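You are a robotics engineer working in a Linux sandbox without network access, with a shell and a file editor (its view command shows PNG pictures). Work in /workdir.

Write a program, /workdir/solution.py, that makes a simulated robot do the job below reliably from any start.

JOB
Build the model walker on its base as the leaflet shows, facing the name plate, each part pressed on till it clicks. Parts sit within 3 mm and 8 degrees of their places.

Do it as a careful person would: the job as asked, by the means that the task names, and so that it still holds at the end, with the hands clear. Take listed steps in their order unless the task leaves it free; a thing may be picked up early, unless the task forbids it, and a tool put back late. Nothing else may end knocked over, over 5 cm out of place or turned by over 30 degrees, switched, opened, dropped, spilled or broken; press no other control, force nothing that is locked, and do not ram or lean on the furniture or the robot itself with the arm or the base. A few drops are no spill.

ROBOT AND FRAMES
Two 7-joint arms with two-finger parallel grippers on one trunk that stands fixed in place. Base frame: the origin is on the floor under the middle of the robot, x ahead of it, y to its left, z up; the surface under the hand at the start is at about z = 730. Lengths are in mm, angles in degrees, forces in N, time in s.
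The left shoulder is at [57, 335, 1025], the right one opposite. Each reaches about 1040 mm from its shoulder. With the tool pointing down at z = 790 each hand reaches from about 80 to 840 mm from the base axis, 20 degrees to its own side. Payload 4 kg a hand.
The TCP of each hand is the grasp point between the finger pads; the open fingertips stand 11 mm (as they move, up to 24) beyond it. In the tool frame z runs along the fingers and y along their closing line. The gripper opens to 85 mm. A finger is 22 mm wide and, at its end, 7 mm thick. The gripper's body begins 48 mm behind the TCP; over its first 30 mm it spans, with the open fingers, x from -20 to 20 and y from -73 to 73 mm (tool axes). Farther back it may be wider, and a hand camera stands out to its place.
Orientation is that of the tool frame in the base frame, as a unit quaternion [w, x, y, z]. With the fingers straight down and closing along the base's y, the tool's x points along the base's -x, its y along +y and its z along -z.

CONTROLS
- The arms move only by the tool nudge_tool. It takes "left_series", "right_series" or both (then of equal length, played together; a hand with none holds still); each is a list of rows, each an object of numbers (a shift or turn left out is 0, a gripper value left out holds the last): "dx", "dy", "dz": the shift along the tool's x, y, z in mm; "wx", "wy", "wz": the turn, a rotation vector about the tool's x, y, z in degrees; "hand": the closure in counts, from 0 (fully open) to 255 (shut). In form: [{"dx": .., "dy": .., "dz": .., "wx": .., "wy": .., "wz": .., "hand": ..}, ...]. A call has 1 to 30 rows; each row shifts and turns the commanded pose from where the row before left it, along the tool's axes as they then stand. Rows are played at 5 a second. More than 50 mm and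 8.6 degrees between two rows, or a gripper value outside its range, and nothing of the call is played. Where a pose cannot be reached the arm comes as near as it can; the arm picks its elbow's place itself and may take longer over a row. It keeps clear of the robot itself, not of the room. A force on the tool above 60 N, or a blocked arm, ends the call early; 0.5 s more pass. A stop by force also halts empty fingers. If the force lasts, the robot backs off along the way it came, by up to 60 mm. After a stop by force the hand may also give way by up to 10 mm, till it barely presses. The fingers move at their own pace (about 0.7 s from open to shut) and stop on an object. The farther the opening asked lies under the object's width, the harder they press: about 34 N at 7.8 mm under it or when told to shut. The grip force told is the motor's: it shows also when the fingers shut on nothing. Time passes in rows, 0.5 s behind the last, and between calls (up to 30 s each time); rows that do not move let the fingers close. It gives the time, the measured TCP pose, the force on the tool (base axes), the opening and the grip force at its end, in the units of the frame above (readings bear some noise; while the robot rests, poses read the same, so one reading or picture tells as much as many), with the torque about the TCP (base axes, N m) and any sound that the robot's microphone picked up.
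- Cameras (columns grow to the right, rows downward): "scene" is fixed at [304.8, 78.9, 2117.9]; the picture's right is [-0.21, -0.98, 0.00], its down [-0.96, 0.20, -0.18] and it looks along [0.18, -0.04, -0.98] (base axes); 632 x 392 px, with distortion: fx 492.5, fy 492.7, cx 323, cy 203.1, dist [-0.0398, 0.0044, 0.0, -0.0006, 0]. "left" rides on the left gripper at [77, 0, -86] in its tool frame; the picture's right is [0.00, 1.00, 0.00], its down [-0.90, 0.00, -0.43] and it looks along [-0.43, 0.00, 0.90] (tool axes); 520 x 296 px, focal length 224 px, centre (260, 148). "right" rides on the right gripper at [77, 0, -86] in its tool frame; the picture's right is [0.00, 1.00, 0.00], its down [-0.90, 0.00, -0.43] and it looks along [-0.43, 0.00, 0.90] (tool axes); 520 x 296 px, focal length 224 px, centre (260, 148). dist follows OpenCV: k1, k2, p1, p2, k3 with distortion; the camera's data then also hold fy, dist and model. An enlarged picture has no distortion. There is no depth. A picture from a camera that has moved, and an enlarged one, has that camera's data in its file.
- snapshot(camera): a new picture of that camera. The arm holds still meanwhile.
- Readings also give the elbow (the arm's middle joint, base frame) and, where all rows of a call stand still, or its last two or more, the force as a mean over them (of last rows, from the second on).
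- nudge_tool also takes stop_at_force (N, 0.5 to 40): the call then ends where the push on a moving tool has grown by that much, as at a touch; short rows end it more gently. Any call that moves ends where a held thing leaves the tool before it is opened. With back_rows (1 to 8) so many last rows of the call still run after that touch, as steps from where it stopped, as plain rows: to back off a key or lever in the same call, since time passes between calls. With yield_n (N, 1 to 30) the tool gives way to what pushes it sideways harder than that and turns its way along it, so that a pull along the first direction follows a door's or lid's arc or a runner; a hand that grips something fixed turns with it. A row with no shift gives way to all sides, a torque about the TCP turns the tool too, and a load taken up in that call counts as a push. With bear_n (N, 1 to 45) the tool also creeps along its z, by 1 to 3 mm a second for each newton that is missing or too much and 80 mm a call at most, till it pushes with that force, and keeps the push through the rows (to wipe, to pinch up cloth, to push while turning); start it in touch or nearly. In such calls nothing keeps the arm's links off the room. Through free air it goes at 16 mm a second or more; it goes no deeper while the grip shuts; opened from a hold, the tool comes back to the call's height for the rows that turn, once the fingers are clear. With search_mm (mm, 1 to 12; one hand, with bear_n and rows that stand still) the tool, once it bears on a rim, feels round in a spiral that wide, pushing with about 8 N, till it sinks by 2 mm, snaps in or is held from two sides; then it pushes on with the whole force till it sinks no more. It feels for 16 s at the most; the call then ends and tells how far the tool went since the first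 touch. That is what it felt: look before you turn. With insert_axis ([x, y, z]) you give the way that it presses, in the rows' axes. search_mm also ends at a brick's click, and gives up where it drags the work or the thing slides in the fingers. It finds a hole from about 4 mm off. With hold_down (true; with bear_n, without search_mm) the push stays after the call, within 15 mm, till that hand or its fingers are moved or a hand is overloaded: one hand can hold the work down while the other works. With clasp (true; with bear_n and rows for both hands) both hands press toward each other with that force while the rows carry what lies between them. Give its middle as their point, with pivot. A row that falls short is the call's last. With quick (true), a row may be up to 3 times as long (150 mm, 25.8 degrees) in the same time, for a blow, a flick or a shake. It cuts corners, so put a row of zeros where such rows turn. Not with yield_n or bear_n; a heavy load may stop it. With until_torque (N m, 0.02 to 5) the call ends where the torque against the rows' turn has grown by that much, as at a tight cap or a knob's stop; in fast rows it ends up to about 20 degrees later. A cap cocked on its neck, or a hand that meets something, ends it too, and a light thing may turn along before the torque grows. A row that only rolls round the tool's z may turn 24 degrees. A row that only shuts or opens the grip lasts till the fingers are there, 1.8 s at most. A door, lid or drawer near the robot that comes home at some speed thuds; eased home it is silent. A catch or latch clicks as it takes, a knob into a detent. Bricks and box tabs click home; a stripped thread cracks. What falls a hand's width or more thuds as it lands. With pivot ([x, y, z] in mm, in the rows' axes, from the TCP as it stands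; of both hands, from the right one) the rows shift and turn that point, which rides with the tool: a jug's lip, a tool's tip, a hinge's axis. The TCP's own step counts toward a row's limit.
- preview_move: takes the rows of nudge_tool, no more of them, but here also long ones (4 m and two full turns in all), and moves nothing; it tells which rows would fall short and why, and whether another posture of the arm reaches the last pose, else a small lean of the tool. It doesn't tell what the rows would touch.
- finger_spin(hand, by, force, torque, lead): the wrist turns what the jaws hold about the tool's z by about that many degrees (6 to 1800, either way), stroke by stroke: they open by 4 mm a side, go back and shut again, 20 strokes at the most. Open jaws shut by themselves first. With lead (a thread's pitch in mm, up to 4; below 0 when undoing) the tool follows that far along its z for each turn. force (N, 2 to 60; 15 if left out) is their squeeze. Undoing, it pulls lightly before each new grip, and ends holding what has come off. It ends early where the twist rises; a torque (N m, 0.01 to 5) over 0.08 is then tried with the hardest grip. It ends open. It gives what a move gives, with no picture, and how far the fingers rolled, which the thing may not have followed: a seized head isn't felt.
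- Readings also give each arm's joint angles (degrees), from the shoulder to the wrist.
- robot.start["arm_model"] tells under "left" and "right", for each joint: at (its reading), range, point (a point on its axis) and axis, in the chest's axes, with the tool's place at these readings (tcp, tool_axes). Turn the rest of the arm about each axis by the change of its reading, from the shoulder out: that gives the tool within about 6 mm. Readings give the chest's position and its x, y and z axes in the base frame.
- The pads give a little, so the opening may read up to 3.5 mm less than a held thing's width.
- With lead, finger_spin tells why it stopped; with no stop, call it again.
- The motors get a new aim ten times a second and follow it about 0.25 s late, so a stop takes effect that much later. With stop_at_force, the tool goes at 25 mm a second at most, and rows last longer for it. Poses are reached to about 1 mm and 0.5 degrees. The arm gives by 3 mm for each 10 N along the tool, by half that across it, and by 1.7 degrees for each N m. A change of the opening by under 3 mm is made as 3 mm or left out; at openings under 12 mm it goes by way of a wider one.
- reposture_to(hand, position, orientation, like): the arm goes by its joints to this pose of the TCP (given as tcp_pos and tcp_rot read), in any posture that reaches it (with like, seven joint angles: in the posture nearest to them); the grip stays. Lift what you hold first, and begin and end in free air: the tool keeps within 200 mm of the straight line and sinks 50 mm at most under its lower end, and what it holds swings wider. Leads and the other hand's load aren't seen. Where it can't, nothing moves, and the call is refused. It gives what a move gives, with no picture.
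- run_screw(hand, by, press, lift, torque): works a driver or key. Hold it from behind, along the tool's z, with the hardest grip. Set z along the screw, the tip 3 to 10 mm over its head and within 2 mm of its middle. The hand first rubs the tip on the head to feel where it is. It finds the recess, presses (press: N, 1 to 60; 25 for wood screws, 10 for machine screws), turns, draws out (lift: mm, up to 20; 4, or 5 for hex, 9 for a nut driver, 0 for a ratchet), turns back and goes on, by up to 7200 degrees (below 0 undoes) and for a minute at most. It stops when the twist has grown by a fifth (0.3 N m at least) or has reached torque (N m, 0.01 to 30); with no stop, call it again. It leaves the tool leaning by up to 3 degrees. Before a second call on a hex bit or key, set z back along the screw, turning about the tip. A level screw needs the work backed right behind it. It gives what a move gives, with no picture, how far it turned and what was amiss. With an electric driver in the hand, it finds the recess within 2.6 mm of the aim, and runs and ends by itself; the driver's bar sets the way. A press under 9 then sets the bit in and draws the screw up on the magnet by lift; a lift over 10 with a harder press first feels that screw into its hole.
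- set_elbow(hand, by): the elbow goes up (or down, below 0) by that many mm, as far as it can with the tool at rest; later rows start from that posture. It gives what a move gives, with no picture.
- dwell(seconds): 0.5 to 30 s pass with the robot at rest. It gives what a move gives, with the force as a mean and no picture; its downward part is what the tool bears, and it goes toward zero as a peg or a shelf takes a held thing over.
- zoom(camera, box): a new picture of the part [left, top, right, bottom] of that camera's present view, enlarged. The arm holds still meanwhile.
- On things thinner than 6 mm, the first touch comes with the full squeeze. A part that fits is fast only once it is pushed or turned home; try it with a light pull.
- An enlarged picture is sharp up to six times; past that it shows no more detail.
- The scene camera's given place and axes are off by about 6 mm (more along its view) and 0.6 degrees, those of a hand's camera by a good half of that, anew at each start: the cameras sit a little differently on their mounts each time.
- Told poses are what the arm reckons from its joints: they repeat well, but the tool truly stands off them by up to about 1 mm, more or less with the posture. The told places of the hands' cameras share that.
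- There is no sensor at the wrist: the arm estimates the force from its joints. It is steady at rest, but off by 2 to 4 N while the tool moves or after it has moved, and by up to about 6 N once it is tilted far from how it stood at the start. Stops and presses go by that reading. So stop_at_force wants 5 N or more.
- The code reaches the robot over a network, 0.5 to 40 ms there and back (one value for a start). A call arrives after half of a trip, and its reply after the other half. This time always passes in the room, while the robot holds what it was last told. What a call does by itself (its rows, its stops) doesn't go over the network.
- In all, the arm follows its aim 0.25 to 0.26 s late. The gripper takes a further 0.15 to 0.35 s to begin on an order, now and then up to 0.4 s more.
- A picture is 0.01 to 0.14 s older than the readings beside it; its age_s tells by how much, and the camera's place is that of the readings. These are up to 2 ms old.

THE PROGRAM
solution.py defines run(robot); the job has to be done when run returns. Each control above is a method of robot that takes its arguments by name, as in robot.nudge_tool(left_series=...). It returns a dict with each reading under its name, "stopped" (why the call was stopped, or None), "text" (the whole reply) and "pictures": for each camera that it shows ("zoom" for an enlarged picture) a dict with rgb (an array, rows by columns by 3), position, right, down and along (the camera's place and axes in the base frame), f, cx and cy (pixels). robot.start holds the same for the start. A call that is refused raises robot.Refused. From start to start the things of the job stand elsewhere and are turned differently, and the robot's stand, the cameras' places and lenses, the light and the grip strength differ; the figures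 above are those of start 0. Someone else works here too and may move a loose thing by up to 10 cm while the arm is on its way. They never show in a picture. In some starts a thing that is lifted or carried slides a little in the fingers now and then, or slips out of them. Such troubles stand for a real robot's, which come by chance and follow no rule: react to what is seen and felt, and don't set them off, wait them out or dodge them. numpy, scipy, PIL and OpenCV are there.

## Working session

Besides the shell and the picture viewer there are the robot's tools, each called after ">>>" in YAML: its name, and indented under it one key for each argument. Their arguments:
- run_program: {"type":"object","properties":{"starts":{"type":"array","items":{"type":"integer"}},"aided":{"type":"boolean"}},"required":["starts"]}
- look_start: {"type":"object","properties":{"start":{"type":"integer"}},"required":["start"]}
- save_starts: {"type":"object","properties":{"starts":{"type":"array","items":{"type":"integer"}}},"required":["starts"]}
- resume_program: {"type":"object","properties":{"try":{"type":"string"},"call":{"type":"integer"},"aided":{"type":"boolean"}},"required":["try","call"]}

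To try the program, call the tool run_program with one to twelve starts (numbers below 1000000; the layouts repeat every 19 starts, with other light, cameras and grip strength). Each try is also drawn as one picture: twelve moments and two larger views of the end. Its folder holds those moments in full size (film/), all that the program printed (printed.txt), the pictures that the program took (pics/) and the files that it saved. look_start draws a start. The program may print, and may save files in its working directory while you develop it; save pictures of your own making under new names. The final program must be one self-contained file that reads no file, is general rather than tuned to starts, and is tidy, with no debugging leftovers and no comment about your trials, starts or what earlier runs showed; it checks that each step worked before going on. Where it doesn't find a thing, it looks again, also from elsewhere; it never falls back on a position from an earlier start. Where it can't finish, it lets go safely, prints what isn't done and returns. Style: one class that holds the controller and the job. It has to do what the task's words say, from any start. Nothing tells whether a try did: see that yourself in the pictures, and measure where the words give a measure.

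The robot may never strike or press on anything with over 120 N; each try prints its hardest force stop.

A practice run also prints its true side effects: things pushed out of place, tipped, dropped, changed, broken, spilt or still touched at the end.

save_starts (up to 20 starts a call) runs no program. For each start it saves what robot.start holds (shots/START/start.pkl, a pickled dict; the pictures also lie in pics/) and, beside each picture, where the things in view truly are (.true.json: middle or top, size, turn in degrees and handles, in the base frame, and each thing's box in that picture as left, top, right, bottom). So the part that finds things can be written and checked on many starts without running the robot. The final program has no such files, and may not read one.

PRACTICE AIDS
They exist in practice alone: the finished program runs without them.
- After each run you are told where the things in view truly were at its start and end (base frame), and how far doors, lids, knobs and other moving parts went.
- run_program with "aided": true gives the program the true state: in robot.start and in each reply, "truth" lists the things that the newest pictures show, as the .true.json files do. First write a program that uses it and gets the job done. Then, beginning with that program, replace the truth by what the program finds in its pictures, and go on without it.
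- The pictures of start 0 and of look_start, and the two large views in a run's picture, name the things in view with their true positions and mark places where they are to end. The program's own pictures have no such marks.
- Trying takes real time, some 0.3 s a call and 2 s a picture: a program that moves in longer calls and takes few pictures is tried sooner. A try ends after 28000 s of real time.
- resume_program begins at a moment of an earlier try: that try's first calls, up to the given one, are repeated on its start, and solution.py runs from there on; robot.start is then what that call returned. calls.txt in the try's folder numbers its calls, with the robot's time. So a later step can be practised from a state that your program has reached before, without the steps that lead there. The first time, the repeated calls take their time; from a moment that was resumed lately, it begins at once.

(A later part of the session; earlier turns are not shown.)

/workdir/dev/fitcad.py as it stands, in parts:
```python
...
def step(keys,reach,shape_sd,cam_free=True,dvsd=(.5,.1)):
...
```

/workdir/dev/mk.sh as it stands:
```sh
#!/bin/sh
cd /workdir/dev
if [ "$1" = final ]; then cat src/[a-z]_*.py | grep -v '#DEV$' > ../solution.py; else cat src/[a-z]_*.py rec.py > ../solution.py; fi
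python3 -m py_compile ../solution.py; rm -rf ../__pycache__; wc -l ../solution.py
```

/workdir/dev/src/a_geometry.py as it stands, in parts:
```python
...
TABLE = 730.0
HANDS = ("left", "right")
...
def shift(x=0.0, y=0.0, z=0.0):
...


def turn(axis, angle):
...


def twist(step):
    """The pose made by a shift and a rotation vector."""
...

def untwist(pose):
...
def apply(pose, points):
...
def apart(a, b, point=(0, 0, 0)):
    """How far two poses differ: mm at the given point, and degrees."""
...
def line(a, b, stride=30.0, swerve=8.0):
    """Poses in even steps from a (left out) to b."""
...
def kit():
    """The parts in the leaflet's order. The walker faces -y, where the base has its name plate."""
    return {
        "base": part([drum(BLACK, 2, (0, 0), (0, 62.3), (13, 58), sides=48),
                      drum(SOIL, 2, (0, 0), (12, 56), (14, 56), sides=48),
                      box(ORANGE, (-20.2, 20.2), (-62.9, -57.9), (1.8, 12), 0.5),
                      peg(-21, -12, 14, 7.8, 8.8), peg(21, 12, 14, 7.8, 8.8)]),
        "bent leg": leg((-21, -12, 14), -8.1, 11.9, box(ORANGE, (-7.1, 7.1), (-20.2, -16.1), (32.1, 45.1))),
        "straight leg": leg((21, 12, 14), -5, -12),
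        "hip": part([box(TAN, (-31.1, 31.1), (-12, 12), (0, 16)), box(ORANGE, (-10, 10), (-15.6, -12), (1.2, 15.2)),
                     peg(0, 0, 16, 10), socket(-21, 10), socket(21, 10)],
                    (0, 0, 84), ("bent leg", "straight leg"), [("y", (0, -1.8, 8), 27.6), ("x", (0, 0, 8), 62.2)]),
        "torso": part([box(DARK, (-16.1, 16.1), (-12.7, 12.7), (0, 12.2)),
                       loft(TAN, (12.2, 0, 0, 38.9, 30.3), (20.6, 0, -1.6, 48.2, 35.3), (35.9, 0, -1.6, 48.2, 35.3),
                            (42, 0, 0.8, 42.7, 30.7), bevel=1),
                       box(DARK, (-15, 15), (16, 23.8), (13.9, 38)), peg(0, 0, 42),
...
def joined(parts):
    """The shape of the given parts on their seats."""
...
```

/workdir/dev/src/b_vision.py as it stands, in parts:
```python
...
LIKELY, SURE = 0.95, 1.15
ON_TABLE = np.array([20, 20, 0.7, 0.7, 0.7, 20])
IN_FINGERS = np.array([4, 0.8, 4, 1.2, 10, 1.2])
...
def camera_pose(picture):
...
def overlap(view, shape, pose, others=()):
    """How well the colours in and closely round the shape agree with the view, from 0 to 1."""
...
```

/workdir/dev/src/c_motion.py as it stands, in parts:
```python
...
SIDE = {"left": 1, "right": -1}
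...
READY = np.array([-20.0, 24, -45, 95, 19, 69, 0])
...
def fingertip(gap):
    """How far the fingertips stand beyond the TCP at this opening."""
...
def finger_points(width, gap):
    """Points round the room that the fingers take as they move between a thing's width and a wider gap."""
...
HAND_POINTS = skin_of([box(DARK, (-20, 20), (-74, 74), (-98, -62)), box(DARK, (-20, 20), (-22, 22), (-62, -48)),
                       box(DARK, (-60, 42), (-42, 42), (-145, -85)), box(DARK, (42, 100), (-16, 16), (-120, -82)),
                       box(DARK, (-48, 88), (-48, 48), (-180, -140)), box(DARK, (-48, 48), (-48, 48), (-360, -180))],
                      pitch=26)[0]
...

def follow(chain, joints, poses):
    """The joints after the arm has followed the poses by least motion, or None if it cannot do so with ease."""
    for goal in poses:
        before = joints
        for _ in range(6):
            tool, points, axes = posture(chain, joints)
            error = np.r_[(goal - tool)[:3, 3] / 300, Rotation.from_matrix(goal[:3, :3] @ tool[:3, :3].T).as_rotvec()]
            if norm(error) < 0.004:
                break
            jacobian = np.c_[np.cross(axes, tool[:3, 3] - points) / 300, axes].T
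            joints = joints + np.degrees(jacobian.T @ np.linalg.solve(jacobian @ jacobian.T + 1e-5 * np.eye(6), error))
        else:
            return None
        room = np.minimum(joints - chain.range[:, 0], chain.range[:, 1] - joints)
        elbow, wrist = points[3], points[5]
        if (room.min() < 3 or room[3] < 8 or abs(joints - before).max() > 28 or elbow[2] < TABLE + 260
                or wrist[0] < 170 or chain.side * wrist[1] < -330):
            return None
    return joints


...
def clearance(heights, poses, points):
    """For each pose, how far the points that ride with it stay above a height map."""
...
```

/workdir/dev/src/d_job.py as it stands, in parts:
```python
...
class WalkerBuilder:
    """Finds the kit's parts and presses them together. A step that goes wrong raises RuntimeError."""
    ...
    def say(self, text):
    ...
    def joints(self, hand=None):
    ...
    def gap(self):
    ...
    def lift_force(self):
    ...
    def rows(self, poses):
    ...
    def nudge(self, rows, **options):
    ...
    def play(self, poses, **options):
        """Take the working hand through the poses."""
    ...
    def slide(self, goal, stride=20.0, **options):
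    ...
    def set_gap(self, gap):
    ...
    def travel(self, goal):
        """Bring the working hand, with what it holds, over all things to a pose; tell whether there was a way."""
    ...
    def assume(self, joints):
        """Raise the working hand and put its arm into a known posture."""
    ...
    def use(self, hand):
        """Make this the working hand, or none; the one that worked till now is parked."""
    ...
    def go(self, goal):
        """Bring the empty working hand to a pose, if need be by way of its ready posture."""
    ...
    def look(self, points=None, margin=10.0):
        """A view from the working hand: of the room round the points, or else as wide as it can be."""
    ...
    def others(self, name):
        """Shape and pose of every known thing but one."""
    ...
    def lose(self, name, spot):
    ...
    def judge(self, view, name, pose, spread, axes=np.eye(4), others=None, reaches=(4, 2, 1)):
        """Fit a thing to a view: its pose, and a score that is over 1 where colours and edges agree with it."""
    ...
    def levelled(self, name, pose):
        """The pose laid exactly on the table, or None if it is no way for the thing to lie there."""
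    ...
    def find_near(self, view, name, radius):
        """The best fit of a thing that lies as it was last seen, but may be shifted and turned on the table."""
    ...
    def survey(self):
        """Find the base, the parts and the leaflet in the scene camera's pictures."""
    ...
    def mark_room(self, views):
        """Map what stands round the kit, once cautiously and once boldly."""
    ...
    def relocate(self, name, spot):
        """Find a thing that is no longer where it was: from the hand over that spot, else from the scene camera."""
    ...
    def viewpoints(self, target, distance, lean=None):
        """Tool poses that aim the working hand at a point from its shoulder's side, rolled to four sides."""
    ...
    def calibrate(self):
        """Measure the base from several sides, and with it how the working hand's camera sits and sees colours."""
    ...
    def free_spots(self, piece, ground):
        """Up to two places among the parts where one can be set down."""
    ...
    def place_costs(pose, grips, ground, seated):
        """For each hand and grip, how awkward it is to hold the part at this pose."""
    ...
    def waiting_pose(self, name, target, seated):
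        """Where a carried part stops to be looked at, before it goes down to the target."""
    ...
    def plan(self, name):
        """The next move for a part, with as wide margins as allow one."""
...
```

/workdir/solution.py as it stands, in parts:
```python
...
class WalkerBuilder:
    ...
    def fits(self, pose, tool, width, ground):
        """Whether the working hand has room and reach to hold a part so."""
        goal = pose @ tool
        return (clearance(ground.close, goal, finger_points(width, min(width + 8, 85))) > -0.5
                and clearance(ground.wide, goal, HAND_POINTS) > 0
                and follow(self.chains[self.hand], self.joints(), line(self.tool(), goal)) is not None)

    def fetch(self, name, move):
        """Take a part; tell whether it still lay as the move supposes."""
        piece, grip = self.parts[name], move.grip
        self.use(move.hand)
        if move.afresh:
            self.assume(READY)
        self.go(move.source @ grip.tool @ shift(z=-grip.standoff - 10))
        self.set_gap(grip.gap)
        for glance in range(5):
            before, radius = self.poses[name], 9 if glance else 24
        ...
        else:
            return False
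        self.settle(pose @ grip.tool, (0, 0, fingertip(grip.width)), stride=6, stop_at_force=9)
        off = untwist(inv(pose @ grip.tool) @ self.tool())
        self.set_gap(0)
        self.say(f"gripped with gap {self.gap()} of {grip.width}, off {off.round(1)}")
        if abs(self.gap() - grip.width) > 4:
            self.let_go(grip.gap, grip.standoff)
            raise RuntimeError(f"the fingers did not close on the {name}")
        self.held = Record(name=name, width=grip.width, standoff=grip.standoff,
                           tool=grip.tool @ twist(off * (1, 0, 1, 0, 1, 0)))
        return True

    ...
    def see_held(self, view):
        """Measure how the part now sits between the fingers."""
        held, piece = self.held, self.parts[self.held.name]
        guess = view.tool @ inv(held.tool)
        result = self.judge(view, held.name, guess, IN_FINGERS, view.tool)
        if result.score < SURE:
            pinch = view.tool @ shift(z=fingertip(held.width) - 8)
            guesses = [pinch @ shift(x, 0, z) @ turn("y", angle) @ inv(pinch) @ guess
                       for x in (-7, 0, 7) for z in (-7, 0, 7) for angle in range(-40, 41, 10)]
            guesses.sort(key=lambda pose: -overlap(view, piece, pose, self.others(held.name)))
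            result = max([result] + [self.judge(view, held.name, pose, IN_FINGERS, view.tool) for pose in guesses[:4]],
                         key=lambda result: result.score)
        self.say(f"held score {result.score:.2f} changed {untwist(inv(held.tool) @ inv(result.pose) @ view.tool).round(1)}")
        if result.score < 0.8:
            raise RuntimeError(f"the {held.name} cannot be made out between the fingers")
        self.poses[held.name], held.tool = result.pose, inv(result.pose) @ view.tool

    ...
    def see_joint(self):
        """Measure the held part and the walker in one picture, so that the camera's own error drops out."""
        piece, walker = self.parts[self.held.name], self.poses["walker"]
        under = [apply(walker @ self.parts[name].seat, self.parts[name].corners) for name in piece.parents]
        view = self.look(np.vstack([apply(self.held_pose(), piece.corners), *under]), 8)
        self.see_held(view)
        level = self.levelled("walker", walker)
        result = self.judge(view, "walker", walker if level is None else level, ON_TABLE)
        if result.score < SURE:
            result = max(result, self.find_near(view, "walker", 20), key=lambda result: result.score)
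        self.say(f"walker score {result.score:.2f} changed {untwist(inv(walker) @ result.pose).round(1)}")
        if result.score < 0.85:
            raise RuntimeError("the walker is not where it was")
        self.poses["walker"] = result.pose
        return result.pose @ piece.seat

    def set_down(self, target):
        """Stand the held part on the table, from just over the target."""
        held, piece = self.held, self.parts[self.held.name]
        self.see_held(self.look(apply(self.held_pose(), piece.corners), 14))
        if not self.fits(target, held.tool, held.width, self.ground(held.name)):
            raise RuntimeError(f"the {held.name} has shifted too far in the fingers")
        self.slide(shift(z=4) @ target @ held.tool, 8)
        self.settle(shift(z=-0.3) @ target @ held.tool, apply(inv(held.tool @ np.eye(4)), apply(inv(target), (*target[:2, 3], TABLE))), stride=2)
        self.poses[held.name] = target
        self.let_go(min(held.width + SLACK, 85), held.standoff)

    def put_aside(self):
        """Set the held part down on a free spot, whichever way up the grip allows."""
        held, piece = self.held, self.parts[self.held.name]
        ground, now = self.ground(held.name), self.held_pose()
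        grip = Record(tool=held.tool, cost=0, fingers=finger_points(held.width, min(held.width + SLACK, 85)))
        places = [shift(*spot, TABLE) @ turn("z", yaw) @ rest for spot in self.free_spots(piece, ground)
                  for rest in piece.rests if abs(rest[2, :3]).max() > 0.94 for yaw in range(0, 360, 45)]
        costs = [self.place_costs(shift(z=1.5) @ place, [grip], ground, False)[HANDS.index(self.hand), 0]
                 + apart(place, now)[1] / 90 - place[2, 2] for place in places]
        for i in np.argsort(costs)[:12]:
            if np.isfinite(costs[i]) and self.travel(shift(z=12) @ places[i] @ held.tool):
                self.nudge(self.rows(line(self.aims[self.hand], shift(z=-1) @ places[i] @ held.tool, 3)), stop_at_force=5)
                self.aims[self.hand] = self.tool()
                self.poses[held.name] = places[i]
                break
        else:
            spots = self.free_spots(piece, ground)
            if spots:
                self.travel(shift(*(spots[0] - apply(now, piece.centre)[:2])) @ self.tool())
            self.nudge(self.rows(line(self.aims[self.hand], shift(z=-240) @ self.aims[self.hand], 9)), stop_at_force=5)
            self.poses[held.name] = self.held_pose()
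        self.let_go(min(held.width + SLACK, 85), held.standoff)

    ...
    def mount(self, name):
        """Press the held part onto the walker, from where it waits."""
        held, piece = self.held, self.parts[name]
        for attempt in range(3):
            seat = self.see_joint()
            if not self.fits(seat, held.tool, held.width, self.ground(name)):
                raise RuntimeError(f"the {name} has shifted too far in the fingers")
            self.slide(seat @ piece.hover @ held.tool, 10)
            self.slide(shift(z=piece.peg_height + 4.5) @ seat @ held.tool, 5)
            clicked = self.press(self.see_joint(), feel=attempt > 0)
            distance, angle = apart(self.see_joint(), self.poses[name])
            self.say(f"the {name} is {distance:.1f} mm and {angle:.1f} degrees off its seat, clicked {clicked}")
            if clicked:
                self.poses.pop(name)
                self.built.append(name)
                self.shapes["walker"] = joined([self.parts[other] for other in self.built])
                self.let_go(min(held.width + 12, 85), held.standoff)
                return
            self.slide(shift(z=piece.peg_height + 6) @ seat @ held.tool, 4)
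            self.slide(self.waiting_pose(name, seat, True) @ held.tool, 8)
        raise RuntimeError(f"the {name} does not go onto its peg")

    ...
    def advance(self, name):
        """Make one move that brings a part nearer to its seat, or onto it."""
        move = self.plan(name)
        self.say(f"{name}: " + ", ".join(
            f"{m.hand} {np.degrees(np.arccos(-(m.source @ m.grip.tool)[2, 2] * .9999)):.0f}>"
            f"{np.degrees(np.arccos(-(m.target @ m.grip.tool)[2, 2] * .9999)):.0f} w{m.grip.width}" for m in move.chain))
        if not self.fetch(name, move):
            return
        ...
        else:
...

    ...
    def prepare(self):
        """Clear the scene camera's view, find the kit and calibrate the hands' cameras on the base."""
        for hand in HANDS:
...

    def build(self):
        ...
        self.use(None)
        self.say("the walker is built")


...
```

```bash
cd /workdir/dev; cat > src/e_exec.py <<'E'
    # ------------------------------------------------------------ handling

    def settle(self, goal, point, **options):
        """Go straight to a pose, then take out what the arm's friction has left of the way at a point of the tool."""
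        self.slide(goal, **options)
        for _ in range(2):
            miss = apply(goal, point) - apply(self.tool(), point)
            if norm(miss) > 0.8:
                self.play([shift(*np.clip(0.8 * miss, -2, 2)) @ self.aims[self.hand]])

    def fits(self, name, pose, tool, width):
        """Whether the working hand has room and reach to hold a part so."""
        goal, ground = pose @ tool, self.ground(name)
        return (clearance(ground.close, goal, finger_points(width, min(width + 8, 85))) > -0.5
                and clearance(ground.wide, goal, HAND_POINTS) > 0
                and follow(self.chains[self.hand], self.joints(), line(self.tool(), goal), 1) is not None)

    def fetch(self, name, move):
        """Take a part; tell whether it still lay as the move supposes."""
        piece, grip = self.parts[name], move.grip
        self.use(move.hand)
        if move.afresh:
            self.assume(READY)
        self.go(move.source @ grip.tool @ shift(z=-grip.standoff - 10))
        self.set_gap(grip.gap)
        for glance in range(5):
            before, radius = self.poses[name], 9 if glance else 24
            result = self.find_near(self.look(apply(before, piece.corners), radius), name, radius)
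            self.say(f"  sight {result.score:.2f} moved {np.round(apart(before, result.pose, piece.centre), 1)}")  #DEV
            if result.score < LIKELY:
                self.lose(name, apply(before, piece.centre))
                return False
            level = self.levelled(name, result.pose)
            self.poses[name] = pose = result.pose if level is None else level
            distance, angle = apart(move.source, pose, piece.centre)
            if distance > 20 or angle > 15 or not self.fits(name, pose, grip.tool, grip.width):
                return False
            if glance and max(apart(before, pose, piece.centre)) < 1.8:
                break
            self.slide(pose @ grip.tool @ shift(z=6 - grip.standoff))
        else:
            return False
        self.settle(pose @ grip.tool, (0, 0, fingertip(grip.width)), stride=6, stop_at_force=9)
        off = untwist(inv(pose @ grip.tool) @ self.tool())
        self.set_gap(0)
        self.say(f"  gap {self.gap()} of {grip.width}, force {self.reading[self.hand + '_gripper_force']} off {off.round(1)}")  #DEV
        if abs(self.gap() - grip.width) > 4:
            self.set_gap(grip.gap)
            raise RuntimeError(f"the fingers did not close on the {name}")
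        self.held = Record(name=name, width=grip.width, standoff=grip.standoff,
                           tool=grip.tool @ twist(off * (1, 0, 1, 0, 1, 0)))
        return True

    def held_pose(self):
        return self.tool() @ inv(self.held.tool)

    def carry(self, target, seated):
        if not self.travel(self.waiting_pose(self.held.name, target, seated) @ self.held.tool):
            raise RuntimeError(f"there is no way to carry the {self.held.name}")

    def let_go(self):
        held, self.held = self.held, None
        self.set_gap(held.width + (8 if self.bold else 12))
        self.slide(self.aims[self.hand] @ shift(z=-held.standoff), 15)

    def see_held(self, view):
        """Measure how the part now sits between the fingers."""
        held, piece = self.held, self.parts[self.held.name]
        guess = view.tool @ inv(held.tool)
        result = self.judge(view, held.name, guess, IN_FINGERS, view.tool)
        if result.score < SURE + 0.1:
            pinch = view.tool @ shift(z=fingertip(held.width) - 8)
            guesses = [pinch @ shift(x, 0, z) @ turn("y", angle) @ inv(pinch) @ guess
                       for x in (-7, 0, 7) for z in (-7, 0, 7) for angle in range(-40, 41, 10)]
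            guesses.sort(key=lambda pose: -overlap(view, piece, pose, self.others(held.name)))
            result = max([result] + [self.judge(view, held.name, pose, IN_FINGERS, view.tool) for pose in guesses[:4]],
                         key=lambda result: result.score)
        self.say(f"  held {result.score:.2f} changed {untwist(inv(held.tool) @ inv(result.pose) @ view.tool).round(1)}")  #DEV
        if result.score < 0.8:
            raise RuntimeError(f"the {held.name} cannot be made out between the fingers")
        held.tool = inv(result.pose) @ view.tool

    def see_joint(self):
        """Measure the held part and the walker in one picture, so that the camera's own error drops out."""
        piece, walker = self.parts[self.held.name], self.poses["walker"]
        under = [apply(walker @ self.parts[name].seat, self.parts[name].corners) for name in piece.parents]
        view = self.look(np.vstack([apply(self.held_pose(), piece.corners), *under]), 8)
        self.see_held(view)
        level = self.levelled("walker", walker)
        result = self.judge(view, "walker", walker if level is None else level, ON_TABLE)
        if result.score < SURE:
            result = max(result, self.find_near(view, "walker", 20), key=lambda result: result.score)
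        self.say(f"  walker {result.score:.2f} changed {untwist(inv(walker) @ result.pose).round(1)}")  #DEV
        if result.score < LIKELY:
            self.relocate("walker", walker[:3, 3])
            raise RuntimeError("the walker was not where it had stood")
        self.poses["walker"] = result.pose
        return result.pose @ piece.seat

    def set_down(self, target):
        """Stand the held part on the table at the target."""
        held, piece = self.held, self.parts[self.held.name]
        self.carry(target, False)
        self.see_held(self.look(apply(self.held_pose(), piece.corners), 14))
        if not self.fits(held.name, target, held.tool, held.width):
            raise RuntimeError(f"the {held.name} has shifted too far in the fingers")
        self.slide(shift(z=4) @ target @ held.tool, 8, stop_at_force=9)
        foot = apply(inv(target @ held.tool), (*apply(target, piece.centre)[:2], TABLE))
        self.settle(shift(z=-0.3) @ target @ held.tool, foot, stride=2)
        self.poses[held.name] = target
        self.let_go()

    def lower(self, depth):
        """Sink till the hand or what it holds touches something."""
        start = self.aims[self.hand]
        self.nudge(self.rows(line(start, shift(z=-depth) @ start, max(3, depth / 29))), stop_at_force=5)
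        self.aims[self.hand] = self.tool()

    def put_aside(self):
        """Set the held part down on a free spot, whichever way up the grip allows."""
        held, piece = self.held, self.parts[self.held.name]
        ground, now = self.ground(held.name), self.held_pose()
        grip = Record(tool=held.tool, cost=0, fingers=finger_points(held.width, min(held.width + 12, 85)))
        spots = self.free_spots(piece, ground)
        places = [shift(*spot, TABLE) @ turn("z", yaw) @ rest for spot in spots
                  for rest in piece.rests if abs(rest[2, :3]).max() > 0.94 for yaw in range(0, 360, 45)]
        costs = [self.place_costs(shift(z=1.5) @ place, [grip], ground, False)[HANDS.index(self.hand), 0]
                 + apart(place, now)[1] / 90 - place[2, 2] for place in places]
        for i in np.argsort(costs)[:12]:
            if np.isfinite(costs[i]) and self.travel(shift(z=20) @ places[i] @ held.tool):
                break
        else:
            if spots:
                self.travel(shift(*(spots[0] - apply(now, piece.centre)[:2])) @ self.tool())
        self.lower(apply(self.held_pose(), piece.corners)[:, 2].min() - TABLE + 5)
        self.poses[held.name] = self.held_pose()
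        self.let_go()

    # ------------------------------------------------------------ pressing

    def push(self, piece, height, feel):
        """Press straight down from the given height over the seat; tell whether there was a click.

        Where the part sticks on the peg's tip, it is shifted round in small rings till it sinks.
        """
        clicks, pops, resting = self.clicks, self.pops, self.lift_force()
        heights, floor = [np.inf, np.inf, height], self.tool()[2, 3] - height
        probes = [turn("z", angle) @ (radius, 0, 0, 1) for radius, step in ((1.7, 60), (3.0, 45)) if feel
                  for angle in range(0, 360, step)]
        trace = ""  #DEV
        while self.clicks == clicks and self.pops == pops and heights[-1] > -4 and len(heights) < 32:
            force = self.lift_force() - resting
            if force > piece.most:
                break
            if probes and force > 5 and heights[-1] > piece.peg_height - 2.5 and heights[-3] - heights[-1] < 0.45:
                middle = self.aims[self.hand]
                while probes and self.tool()[2, 3] - floor > heights[-1] - 0.8:
                    self.play([shift(*probes.pop(0)[:3]) @ middle])
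                    trace += "~"  #DEV
                sunk = self.tool()[2, 3] - floor < heights[-1] - 0.8
                self.play([shift(*(self.tool() - middle)[:2, 3] * sunk) @ middle])
            else:
                self.play([shift(z=-2 if piece.most - force > 3 else -1) @ self.aims[self.hand]])
            heights.append(self.tool()[2, 3] - floor)
            trace += f" {heights[-1]:.1f}/{self.lift_force() - resting:.0f}"  #DEV
        self.say(f"  push{trace} {'CLICK' * (self.clicks > clicks)}")  #DEV
        self.slide(shift(z=0.5) @ self.tool(), 6)
        return self.clicks > clicks

    def press(self, seat):
        """Bring the held part exactly over its peg and push it on; tell whether it clicked home."""
        piece, bias = self.parts[self.held.name], np.zeros(3)
        for height in piece.peg_height + np.array([3.2, 2.2, 1.2]):
            self.slide(shift(*bias) @ shift(z=height) @ seat @ self.held.tool)
            bias += 0.7 * np.clip((seat - self.held_pose())[:3, 3] * (1, 1, 0), -1.5, 1.5)
        return self.push(piece, (self.held_pose() - seat)[2, 3], True)

    def tamp(self, name):
        """Push with the shut fingertips on top of a part that stands on its peg; tell whether it clicked home."""
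        piece = self.parts[name]
        crown, ground = apply(self.poses["walker"] @ piece.seat, piece.crown), self.ground(None)
        self.set_gap(0)
        for lean in (0, 12, 24):
            for goal in self.viewpoints(crown, fingertip(0), lean):
                if (clearance(ground.wide, goal, HAND_POINTS) > 3 and self.travel(shift(z=18) @ goal)):
                    clicked = self.push(piece, 18, False)
                    self.slide(shift(z=25) @ self.aims[self.hand])
                    return clicked
        return False

    def mount(self, name):
        """Press the held part onto the walker."""
        held, piece, pops = self.held, self.parts[name], self.pops
        for aside in ((0, 0), (0, 0), (1.5, 0), (-1.5, 0), (0, 1.5), (0, -1.5)):
            expected = self.poses["walker"] @ piece.seat
            self.carry(expected, True)
            seat = self.see_joint()
            if apart(seat, expected)[0] > 8:
                continue
            if not self.fits(name, seat, held.tool, held.width):
                raise RuntimeError(f"the {name} has shifted too far in the fingers")
            self.slide(seat @ piece.hover @ held.tool, 10, stop_at_force=9)
            self.slide(shift(z=piece.peg_height + 4.5) @ seat @ held.tool, 5)
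            clicked = self.press(self.see_joint() @ shift(*aside))
            if not clicked and self.pops == pops:
                before, seat = held.tool, self.see_joint()
                off = untwist(inv(seat) @ self.held_pose())
                self.say(f"  no click, off {off.round(1)}")  #DEV
                if norm(off[:2]) < 2 and off[2] < piece.peg_height - 3 and max(apart(before, held.tool)) > 2.5:
                    self.poses[name] = self.held_pose()
                    self.let_go()
                    if not self.tamp(name):
                        raise RuntimeError(f"the {name} stands on its peg but does not click")
                    return
            if clicked:
                self.let_go()
                return
            self.slide(shift(z=piece.peg_height + 7) @ self.aims[self.hand], 4)
            self.slide(self.waiting_pose(name, seat, True) @ held.tool, 8)
            if self.pops > pops:
                break
        raise RuntimeError(f"the {name} does not go onto its peg")

    # ------------------------------------------------------------ the whole job

    def prepare(self):
        """Clear the scene camera's view, find the kit and calibrate the hands' cameras on the base."""
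        for hand in HANDS:
            self.hand = hand
            self.use(None)
        scene = self.cameras["scene"]
        scene.correction = np.eye(4)
        views = self.survey()
        seen = self.poses["walker"][:2, 3]
        first = apply(self.poses.get("bent leg", np.eye(4)), self.parts["bent leg"].centre)
        for hand in sorted(HANDS, key=lambda hand: SIDE[hand] * first[1]):
            self.use(hand)
            self.calibrate()
        error = shift(*(self.poses["walker"][:2, 3] - seen))
        self.say(f"scene error {error[:2, 3].round(1)} found {list(self.poses)}")  #DEV
        scene.correction = inv(camera_pose(scene.first)) @ error @ camera_pose(scene.first)
        for view in views:
            view.pose = error @ view.pose
        self.poses = {name: pose if name == "walker" else error @ pose for name, pose in self.poses.items()}
        self.mark_room(views)

    def advance(self, name):
        """Make one move that brings a part nearer to its seat, or onto it."""
        if name not in self.poses:
            self.relocate(name, self.last_seen.get(name, np.mean(self.bounds, 0)))
        move = self.plan(name)
        self.say(f"{name}{'!' * self.bold}: " + ", ".join(f"{m.hand} {np.degrees(np.arccos(-(m.source @ m.grip.tool)[2, 2] * .9999)):.0f}>{np.degrees(np.arccos(-(m.target @ m.grip.tool)[2, 2] * .9999)):.0f} w{m.grip.width}" for m in move.chain))  #DEV
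        self.bad_grips.append((name, move.grip.tool))
        if not self.fetch(name, move):
            if apart(self.poses.get(name, np.eye(4)), move.source)[0] > 3:
                self.bad_grips.pop()
            return
        if move.seated:
            self.mount(name)
            self.poses.pop(name)
            self.built.append(name)
            self.shapes["walker"] = joined([self.parts[other] for other in self.built])
            self.say(f"the {name} has clicked home")
        else:
            self.set_down(move.target)
        self.bad_grips.pop()

    def free_hand(self):
        """After a mishap: put down what the hand holds, or draw it back from what it may touch."""
        if self.held:
            self.put_aside()
        elif self.hand and self.tool()[2, 3] < TABLE + 200:
            self.aims[self.hand] = self.tool()
            self.slide(self.tool() @ shift(z=-30), 15)

    def attempt(self, step, *arguments):
        """Run a step and tell whether it went through; if not, free the hand for the next try."""
        try:
            step(*arguments)
            return True
        except (RuntimeError, self.robot.Refused) as mishap:
            self.say(f"trouble: {mishap}")
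        for _ in range(2):
            try:
                self.free_hand()
                break
            except (RuntimeError, self.robot.Refused) as mishap:
                self.say(f"trouble: {mishap}")
        return False

    def build(self):
        if any(self.attempt(self.prepare) for _ in range(4)):
            for name in list(self.parts)[1:]:
                for _ in range(14):
                    if name not in self.built:
                        self.attempt(self.advance, name)
                if name not in self.built:
                    break
        self.attempt(self.use, None)
        missing = [name for name in self.parts if name not in self.built]
        self.say(f"not done: {', '.join(missing)}" if missing else "the walker is built")


def run(robot):
    WalkerBuilder(robot).build()
E
python3 - <<'E'
def sub(f,a,b,cnt=1):
    s=open(f).read(); assert a in s,(f,a); open(f,'w').write(s.replace(a,b,cnt))
C='src/c_motion.py'
sub(C,'def follow(chain, joints, poses):','def follow(chain, joints, poses, margin=4):')
sub(C,'room.min() < 3 or room[3] < 8 or','room.min() < margin or room[3] < margin + 5 or')
E
cat > rec.py <<'E'


import pickle as _pickle, traceback as _tb, time as _time
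class _Rec:
    def __init__(s,r): s.r=r; s.start=r.start; s.Refused=r.Refused; s.f=open('log.pkl','wb'); _pickle.dump(r.start,s.f)
    def __getattr__(s,n):
        def call(**k):
            try: o=getattr(s.r,n)(**k)
            except s.Refused as e:
                _pickle.dump((n,k,str(e)),s.f); s.f.flush(); raise
            _pickle.dump((n,k,o),s.f); s.f.flush(); return o
        return call
def _say(self,text):
    t=f"{self.reading['time_s']:6.1f} s  {text}"
    open('say.txt','a').write(t+'\n')
    if str(text).startswith(('trouble','not done','the walker is','heard','looking')): print(t[:110])
WalkerBuilder.say=_say
_run=run
def run(robot):
    try: _run(_Rec(robot))
    except Exception: print(_tb.format_exc()[-900:])
E
./mk.sh
```

```text
1494 ../solution.py
```

>>> run_program:
  starts: [2,1,3,4]

```text
start 2: the program ran to its end; ended at 441 s after 354 calls; force stops 0; side effects: none; picture: runs/015_start2/film.png
truly, at the start (base frame, mm): model base middle [691.0, 70.0, 741.0], turned 92.0 degrees; bent model leg middle [433.0, -26.0, 740.0], turned 173.0 degrees; straight model leg middle [685.0, 200.0, 740.0], turned 152.0 degrees; model hip block middle [731.0, 310.0, 742.0], turned 115.0 degrees; model torso middle [554.0, 144.0, 755.0], turned 52.0 degrees; claw arm middle [500.0, 276.0, 745.0], turned 76.0 degrees; lamp arm middle [516.0, 62.0, 742.0], turned -3.0 degrees; model head middle [421.0, 54.0, 740.0], turned 45.0 degrees; blue plug middle [546.0, 365.0, 736.0], turned -90.0 degrees; blue patch lead middle [454.0, 386.0, 733.0]; black piano key middle [477.0, -246.0, 744.0], turned -93.0 degrees; black piano key middle [637.0, -231.0, 744.0], turned -93.0 degrees; blue plug middle [546.0, 407.0, 736.0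], turned -90.0 degrees; black piano key middle [627.0, -273.0, 744.0], turned -86.0 degrees; yellow plug middle [546.0, 457.0, 736.0], turned -90.0 degrees; a piano key middle [459.0, -298.0, 738.0], turned -92.0 degrees
truly, at the end (base frame, mm): model base middle [689.0, 69.0, 741.0], turned 91.0 degrees; bent model leg middle [702.0, 48.0, 784.0], turned 90.0 degrees; straight model leg middle [679.0, 89.0, 784.0], turned 89.0 degrees; model hip block middle [690.0, 68.0, 827.0], turned 89.0 degrees; model torso middle [686.0, 69.0, 856.0], turned 89.0 degrees; claw arm middle [702.0, 27.0, 844.0], turned 90.0 degrees; lamp arm middle [701.0, 112.0, 844.0], turned 90.0 degrees; model head middle [689.0, 69.0, 883.0], turned 90.0 degrees; f piano key middle [459.0, -454.0, 738.0], turned -92.0 degrees; low c piano key middle [459.0, -506.0, 738.0], turned -87.0 degrees; yellow patch lead middle [454.0, 478.0, 733.0]; high c piano key middle [459.0, -402.0, 738.0], turned -87.0 degrees; blue patch lead middle [454.0, 386.0, 733.0]; white patch lead middle [455.0, 571.0, 733.0]; d piano key middle [459.0, -350.0, 738.0], turned -89.0 degrees; yellow plug middle [546.0, 457.0, 736.0], turned -90.0 degrees
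 336.6 s  trouble: the lamp arm has shifted too far in the fingers
 387.8 s  trouble: the head has shifted too far in the fingers
 441.0 s  the walker is built

start 1: the program ran to its end; ended at 417 s after 325 calls; force stops 0; side effects: none; picture: runs/015_start1/film.png
truly, at the start (base frame, mm): model base middle [625.0, -17.0, 741.0], turned 69.0 degrees; bent model leg middle [748.0, 64.0, 740.0], turned 92.0 degrees; straight model leg middle [430.0, -87.0, 740.0], turned -144.0 degrees; model hip block middle [702.0, 162.0, 742.0], turned 150.0 degrees; model torso middle [579.0, -224.0, 755.0], turned 16.0 degrees; claw arm middle [474.0, -220.0, 745.0], turned 110.0 degrees; lamp arm middle [522.0, 182.0, 742.0], turned 103.0 degrees; model head middle [597.0, 174.0, 740.0], turned -168.0 degrees; black piano key middle [478.0, -346.0, 744.0], turned -93.0 degrees; blue plug middle [546.0, 265.0, 736.0], turned -90.0 degrees; blue patch lead middle [454.0, 286.0, 733.0]; blue plug middle [546.0, 307.0, 736.0], turned -90.0 degrees; black piano key middle [638.0, -331.0, 744.0], turned -93.0 degrees; a piano key middle [459.0, -398.0, 738.0], turned -92.0 degrees; black piano key middle [628.0, -373.0, 744.0], turned -86.0 degrees; yellow plug middle [546.0, 357.0, 736.0], turned -90.0 degrees
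truly, at the end (base frame, mm): model base middle [625.0, -17.0, 741.0], turned 69.0 degrees; bent model leg middle [629.0, -41.0, 784.0], turned 69.0 degrees; straight model leg middle [623.0, 6.0, 784.0], turned 68.0 degrees; model hip block middle [626.0, -18.0, 827.0], turned 68.0 degrees; model torso middle [622.0, -17.0, 855.0], turned 70.0 degrees; claw arm middle [623.0, -62.0, 843.0], turned 69.0 degrees; lamp arm middle [650.0, 18.0, 843.0], turned 70.0 degrees; model head middle [625.0, -18.0, 883.0], turned 69.0 degrees; d piano key middle [459.0, -450.0, 738.0], turned -89.0 degrees; high c piano key middle [459.0, -502.0, 738.0], turned -87.0 degrees; white patch lead middle [454.0, 471.0, 733.0]; a piano key middle [459.0, -398.0, 738.0], turned -92.0 degrees; f piano key middle [459.0, -554.0, 738.0], turned -92.0 degrees; yellow patch lead middle [454.0, 378.0, 733.0]; black piano key middle [478.0, -346.0, 744.0], turned -93.0 degrees; white plug middle [546.0, 491.0, 736.0], turned -90.0 degrees
 277.8 s  trouble: there is no way to carry the claw arm
 416.7 s  the walker is built

start 3: the program ran to its end; ended at 564 s after 465 calls; force stops 0; side effects: none; picture: runs/015_start3/film.png
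truly, at the start (base frame, mm): model base middle [606.0, 84.0, 741.0], turned 73.0 degrees; bent model leg middle [653.0, -193.0, 740.0], turned 75.0 degrees; straight model leg middle [749.0, 110.0, 740.0], turned -125.0 degrees; model hip block middle [406.0, -38.0, 742.0], turned 148.0 degrees; model torso middle [518.0, -72.0, 755.0], turned -15.0 degrees; claw arm middle [623.0, -82.0, 745.0], turned 168.0 degrees; lamp arm middle [727.0, -25.0, 742.0], turned -95.0 degrees; model head middle [433.0, -191.0, 740.0], turned 35.0 degrees; black piano key middle [478.0, -346.0, 744.0], turned -93.0 degrees; blue patch lead middle [454.0, 286.0, 733.0]; blue plug middle [546.0, 265.0, 736.0], turned -90.0 degrees; blue plug middle [546.0, 307.0, 736.0], turned -90.0 degrees; black piano key middle [638.0, -331.0, 744.0], turned -93.0 degrees; yellow plug middle [546.0, 357.0, 736.0], turned -90.0 degrees; a piano key middle [459.0, -398.0, 738.0], turned -92.0 degrees; black piano key middle [628.0, -373.0, 744.0], turned -86.0 degrees
truly, at the end (base frame, mm): model base middle [604.0, 83.0, 741.0], turned 71.0 degrees; bent model leg middle [609.0, 59.0, 784.0], turned 72.0 degrees; straight model leg middle [602.0, 106.0, 784.0], turned 69.0 degrees; model hip block middle [606.0, 82.0, 827.0], turned 69.0 degrees; model torso middle [603.0, 83.0, 856.0], turned 67.0 degrees; claw arm middle [601.0, 38.0, 843.0], turned 66.0 degrees; lamp arm middle [632.0, 117.0, 844.0], turned 69.0 degrees; model head middle [606.0, 82.0, 884.0], turned 67.0 degrees; d piano key middle [459.0, -450.0, 738.0], turned -89.0 degrees; high c piano key middle [459.0, -502.0, 738.0], turned -87.0 degrees; white patch lead middle [454.0, 471.0, 733.0]; a piano key middle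 [459.0, -398.0, 738.0], turned -92.0 degrees; f piano key middle [459.0, -554.0, 738.0], turned -92.0 degrees; yellow patch lead middle [454.0, 378.0, 733.0]; white plug middle [546.0, 491.0, 736.0], turned -90.0 degrees; white plug middle [546.0, 449.0, 736.0], turned -90.0 degrees
 309.7 s  trouble: the claw arm has shifted too far in the fingers
 429.2 s  trouble: the lamp arm has shifted too far in the fingers
 564.1 s  the walker is built

start 4: the program ran to its end; ended at 394 s after 324 calls; force stops 0; side effects: none; picture: runs/015_start4/film.png
truly, at the start (base frame, mm): model base middle [446.0, -52.0, 741.0], turned 76.0 degrees; bent model leg middle [488.0, 139.0, 740.0], turned -23.0 degrees; straight model leg middle [695.0, 150.0, 740.0], turned -139.0 degrees; model hip block middle [588.0, -121.0, 742.0], turned 106.0 degrees; model torso middle [664.0, -35.0, 755.0], turned 103.0 degrees; claw arm middle [710.0, 58.0, 745.0], turned 167.0 degrees; lamp arm middle [510.0, 319.0, 742.0], turned -172.0 degrees; model head middle [609.0, 121.0, 740.0], turned 142.0 degrees; black piano key middle [478.0, -196.0, 744.0], turned -93.0 degrees; a piano key middle [459.0, -248.0, 738.0], turned -92.0 degrees; black piano key middle [628.0, -223.0, 744.0], turned -86.0 degrees; black piano key middle [638.0, -181.0, 744.0], turned -93.0 degrees; d piano key middle [459.0, -300.0, 738.0], turned -89.0 degrees; black piano key middle [638.0, -269.0, 744.0], turned -88.0 degrees; high c piano key middle [459.0, -352.0, 738.0], turned -87.0 degrees; blue patch lead middle [454.0, 436.0, 733.0]
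truly, at the end (base frame, mm): model base middle [445.0, -53.0, 741.0], turned 76.0 degrees; bent model leg middle [452.0, -77.0, 783.0], turned 76.0 degrees; straight model leg middle [440.0, -30.0, 784.0], turned 75.0 degrees; model hip block middle [447.0, -54.0, 827.0], turned 75.0 degrees; model torso middle [443.0, -53.0, 856.0], turned 74.0 degrees; claw arm middle [447.0, -98.0, 843.0], turned 72.0 degrees; lamp arm middle [468.0, -15.0, 843.0], turned 77.0 degrees; model head middle [446.0, -54.0, 883.0], turned 75.0 degrees; low c piano key middle [459.0, -456.0, 738.0], turned -87.0 degrees; blue patch lead middle [454.0, 436.0, 733.0]; f piano key middle [459.0, -404.0, 738.0], turned -92.0 degrees; yellow patch lead middle [454.0, 528.0, 733.0]; high c piano key middle [459.0, -352.0, 738.0], turned -87.0 degrees; blue plug middle [546.0, 457.0, 736.0], turned -90.0 degrees; yellow plug middle [546.0, 507.0, 736.0], turned -90.0 degrees; blue plug middle [546.0, 415.0, 736.0], turned -90.0 degrees
 256.3 s  trouble: there is no way to carry the claw arm
 314.5 s  trouble: the lamp arm has shifted too far in the fingers
 394.1 s  the walker is built
```

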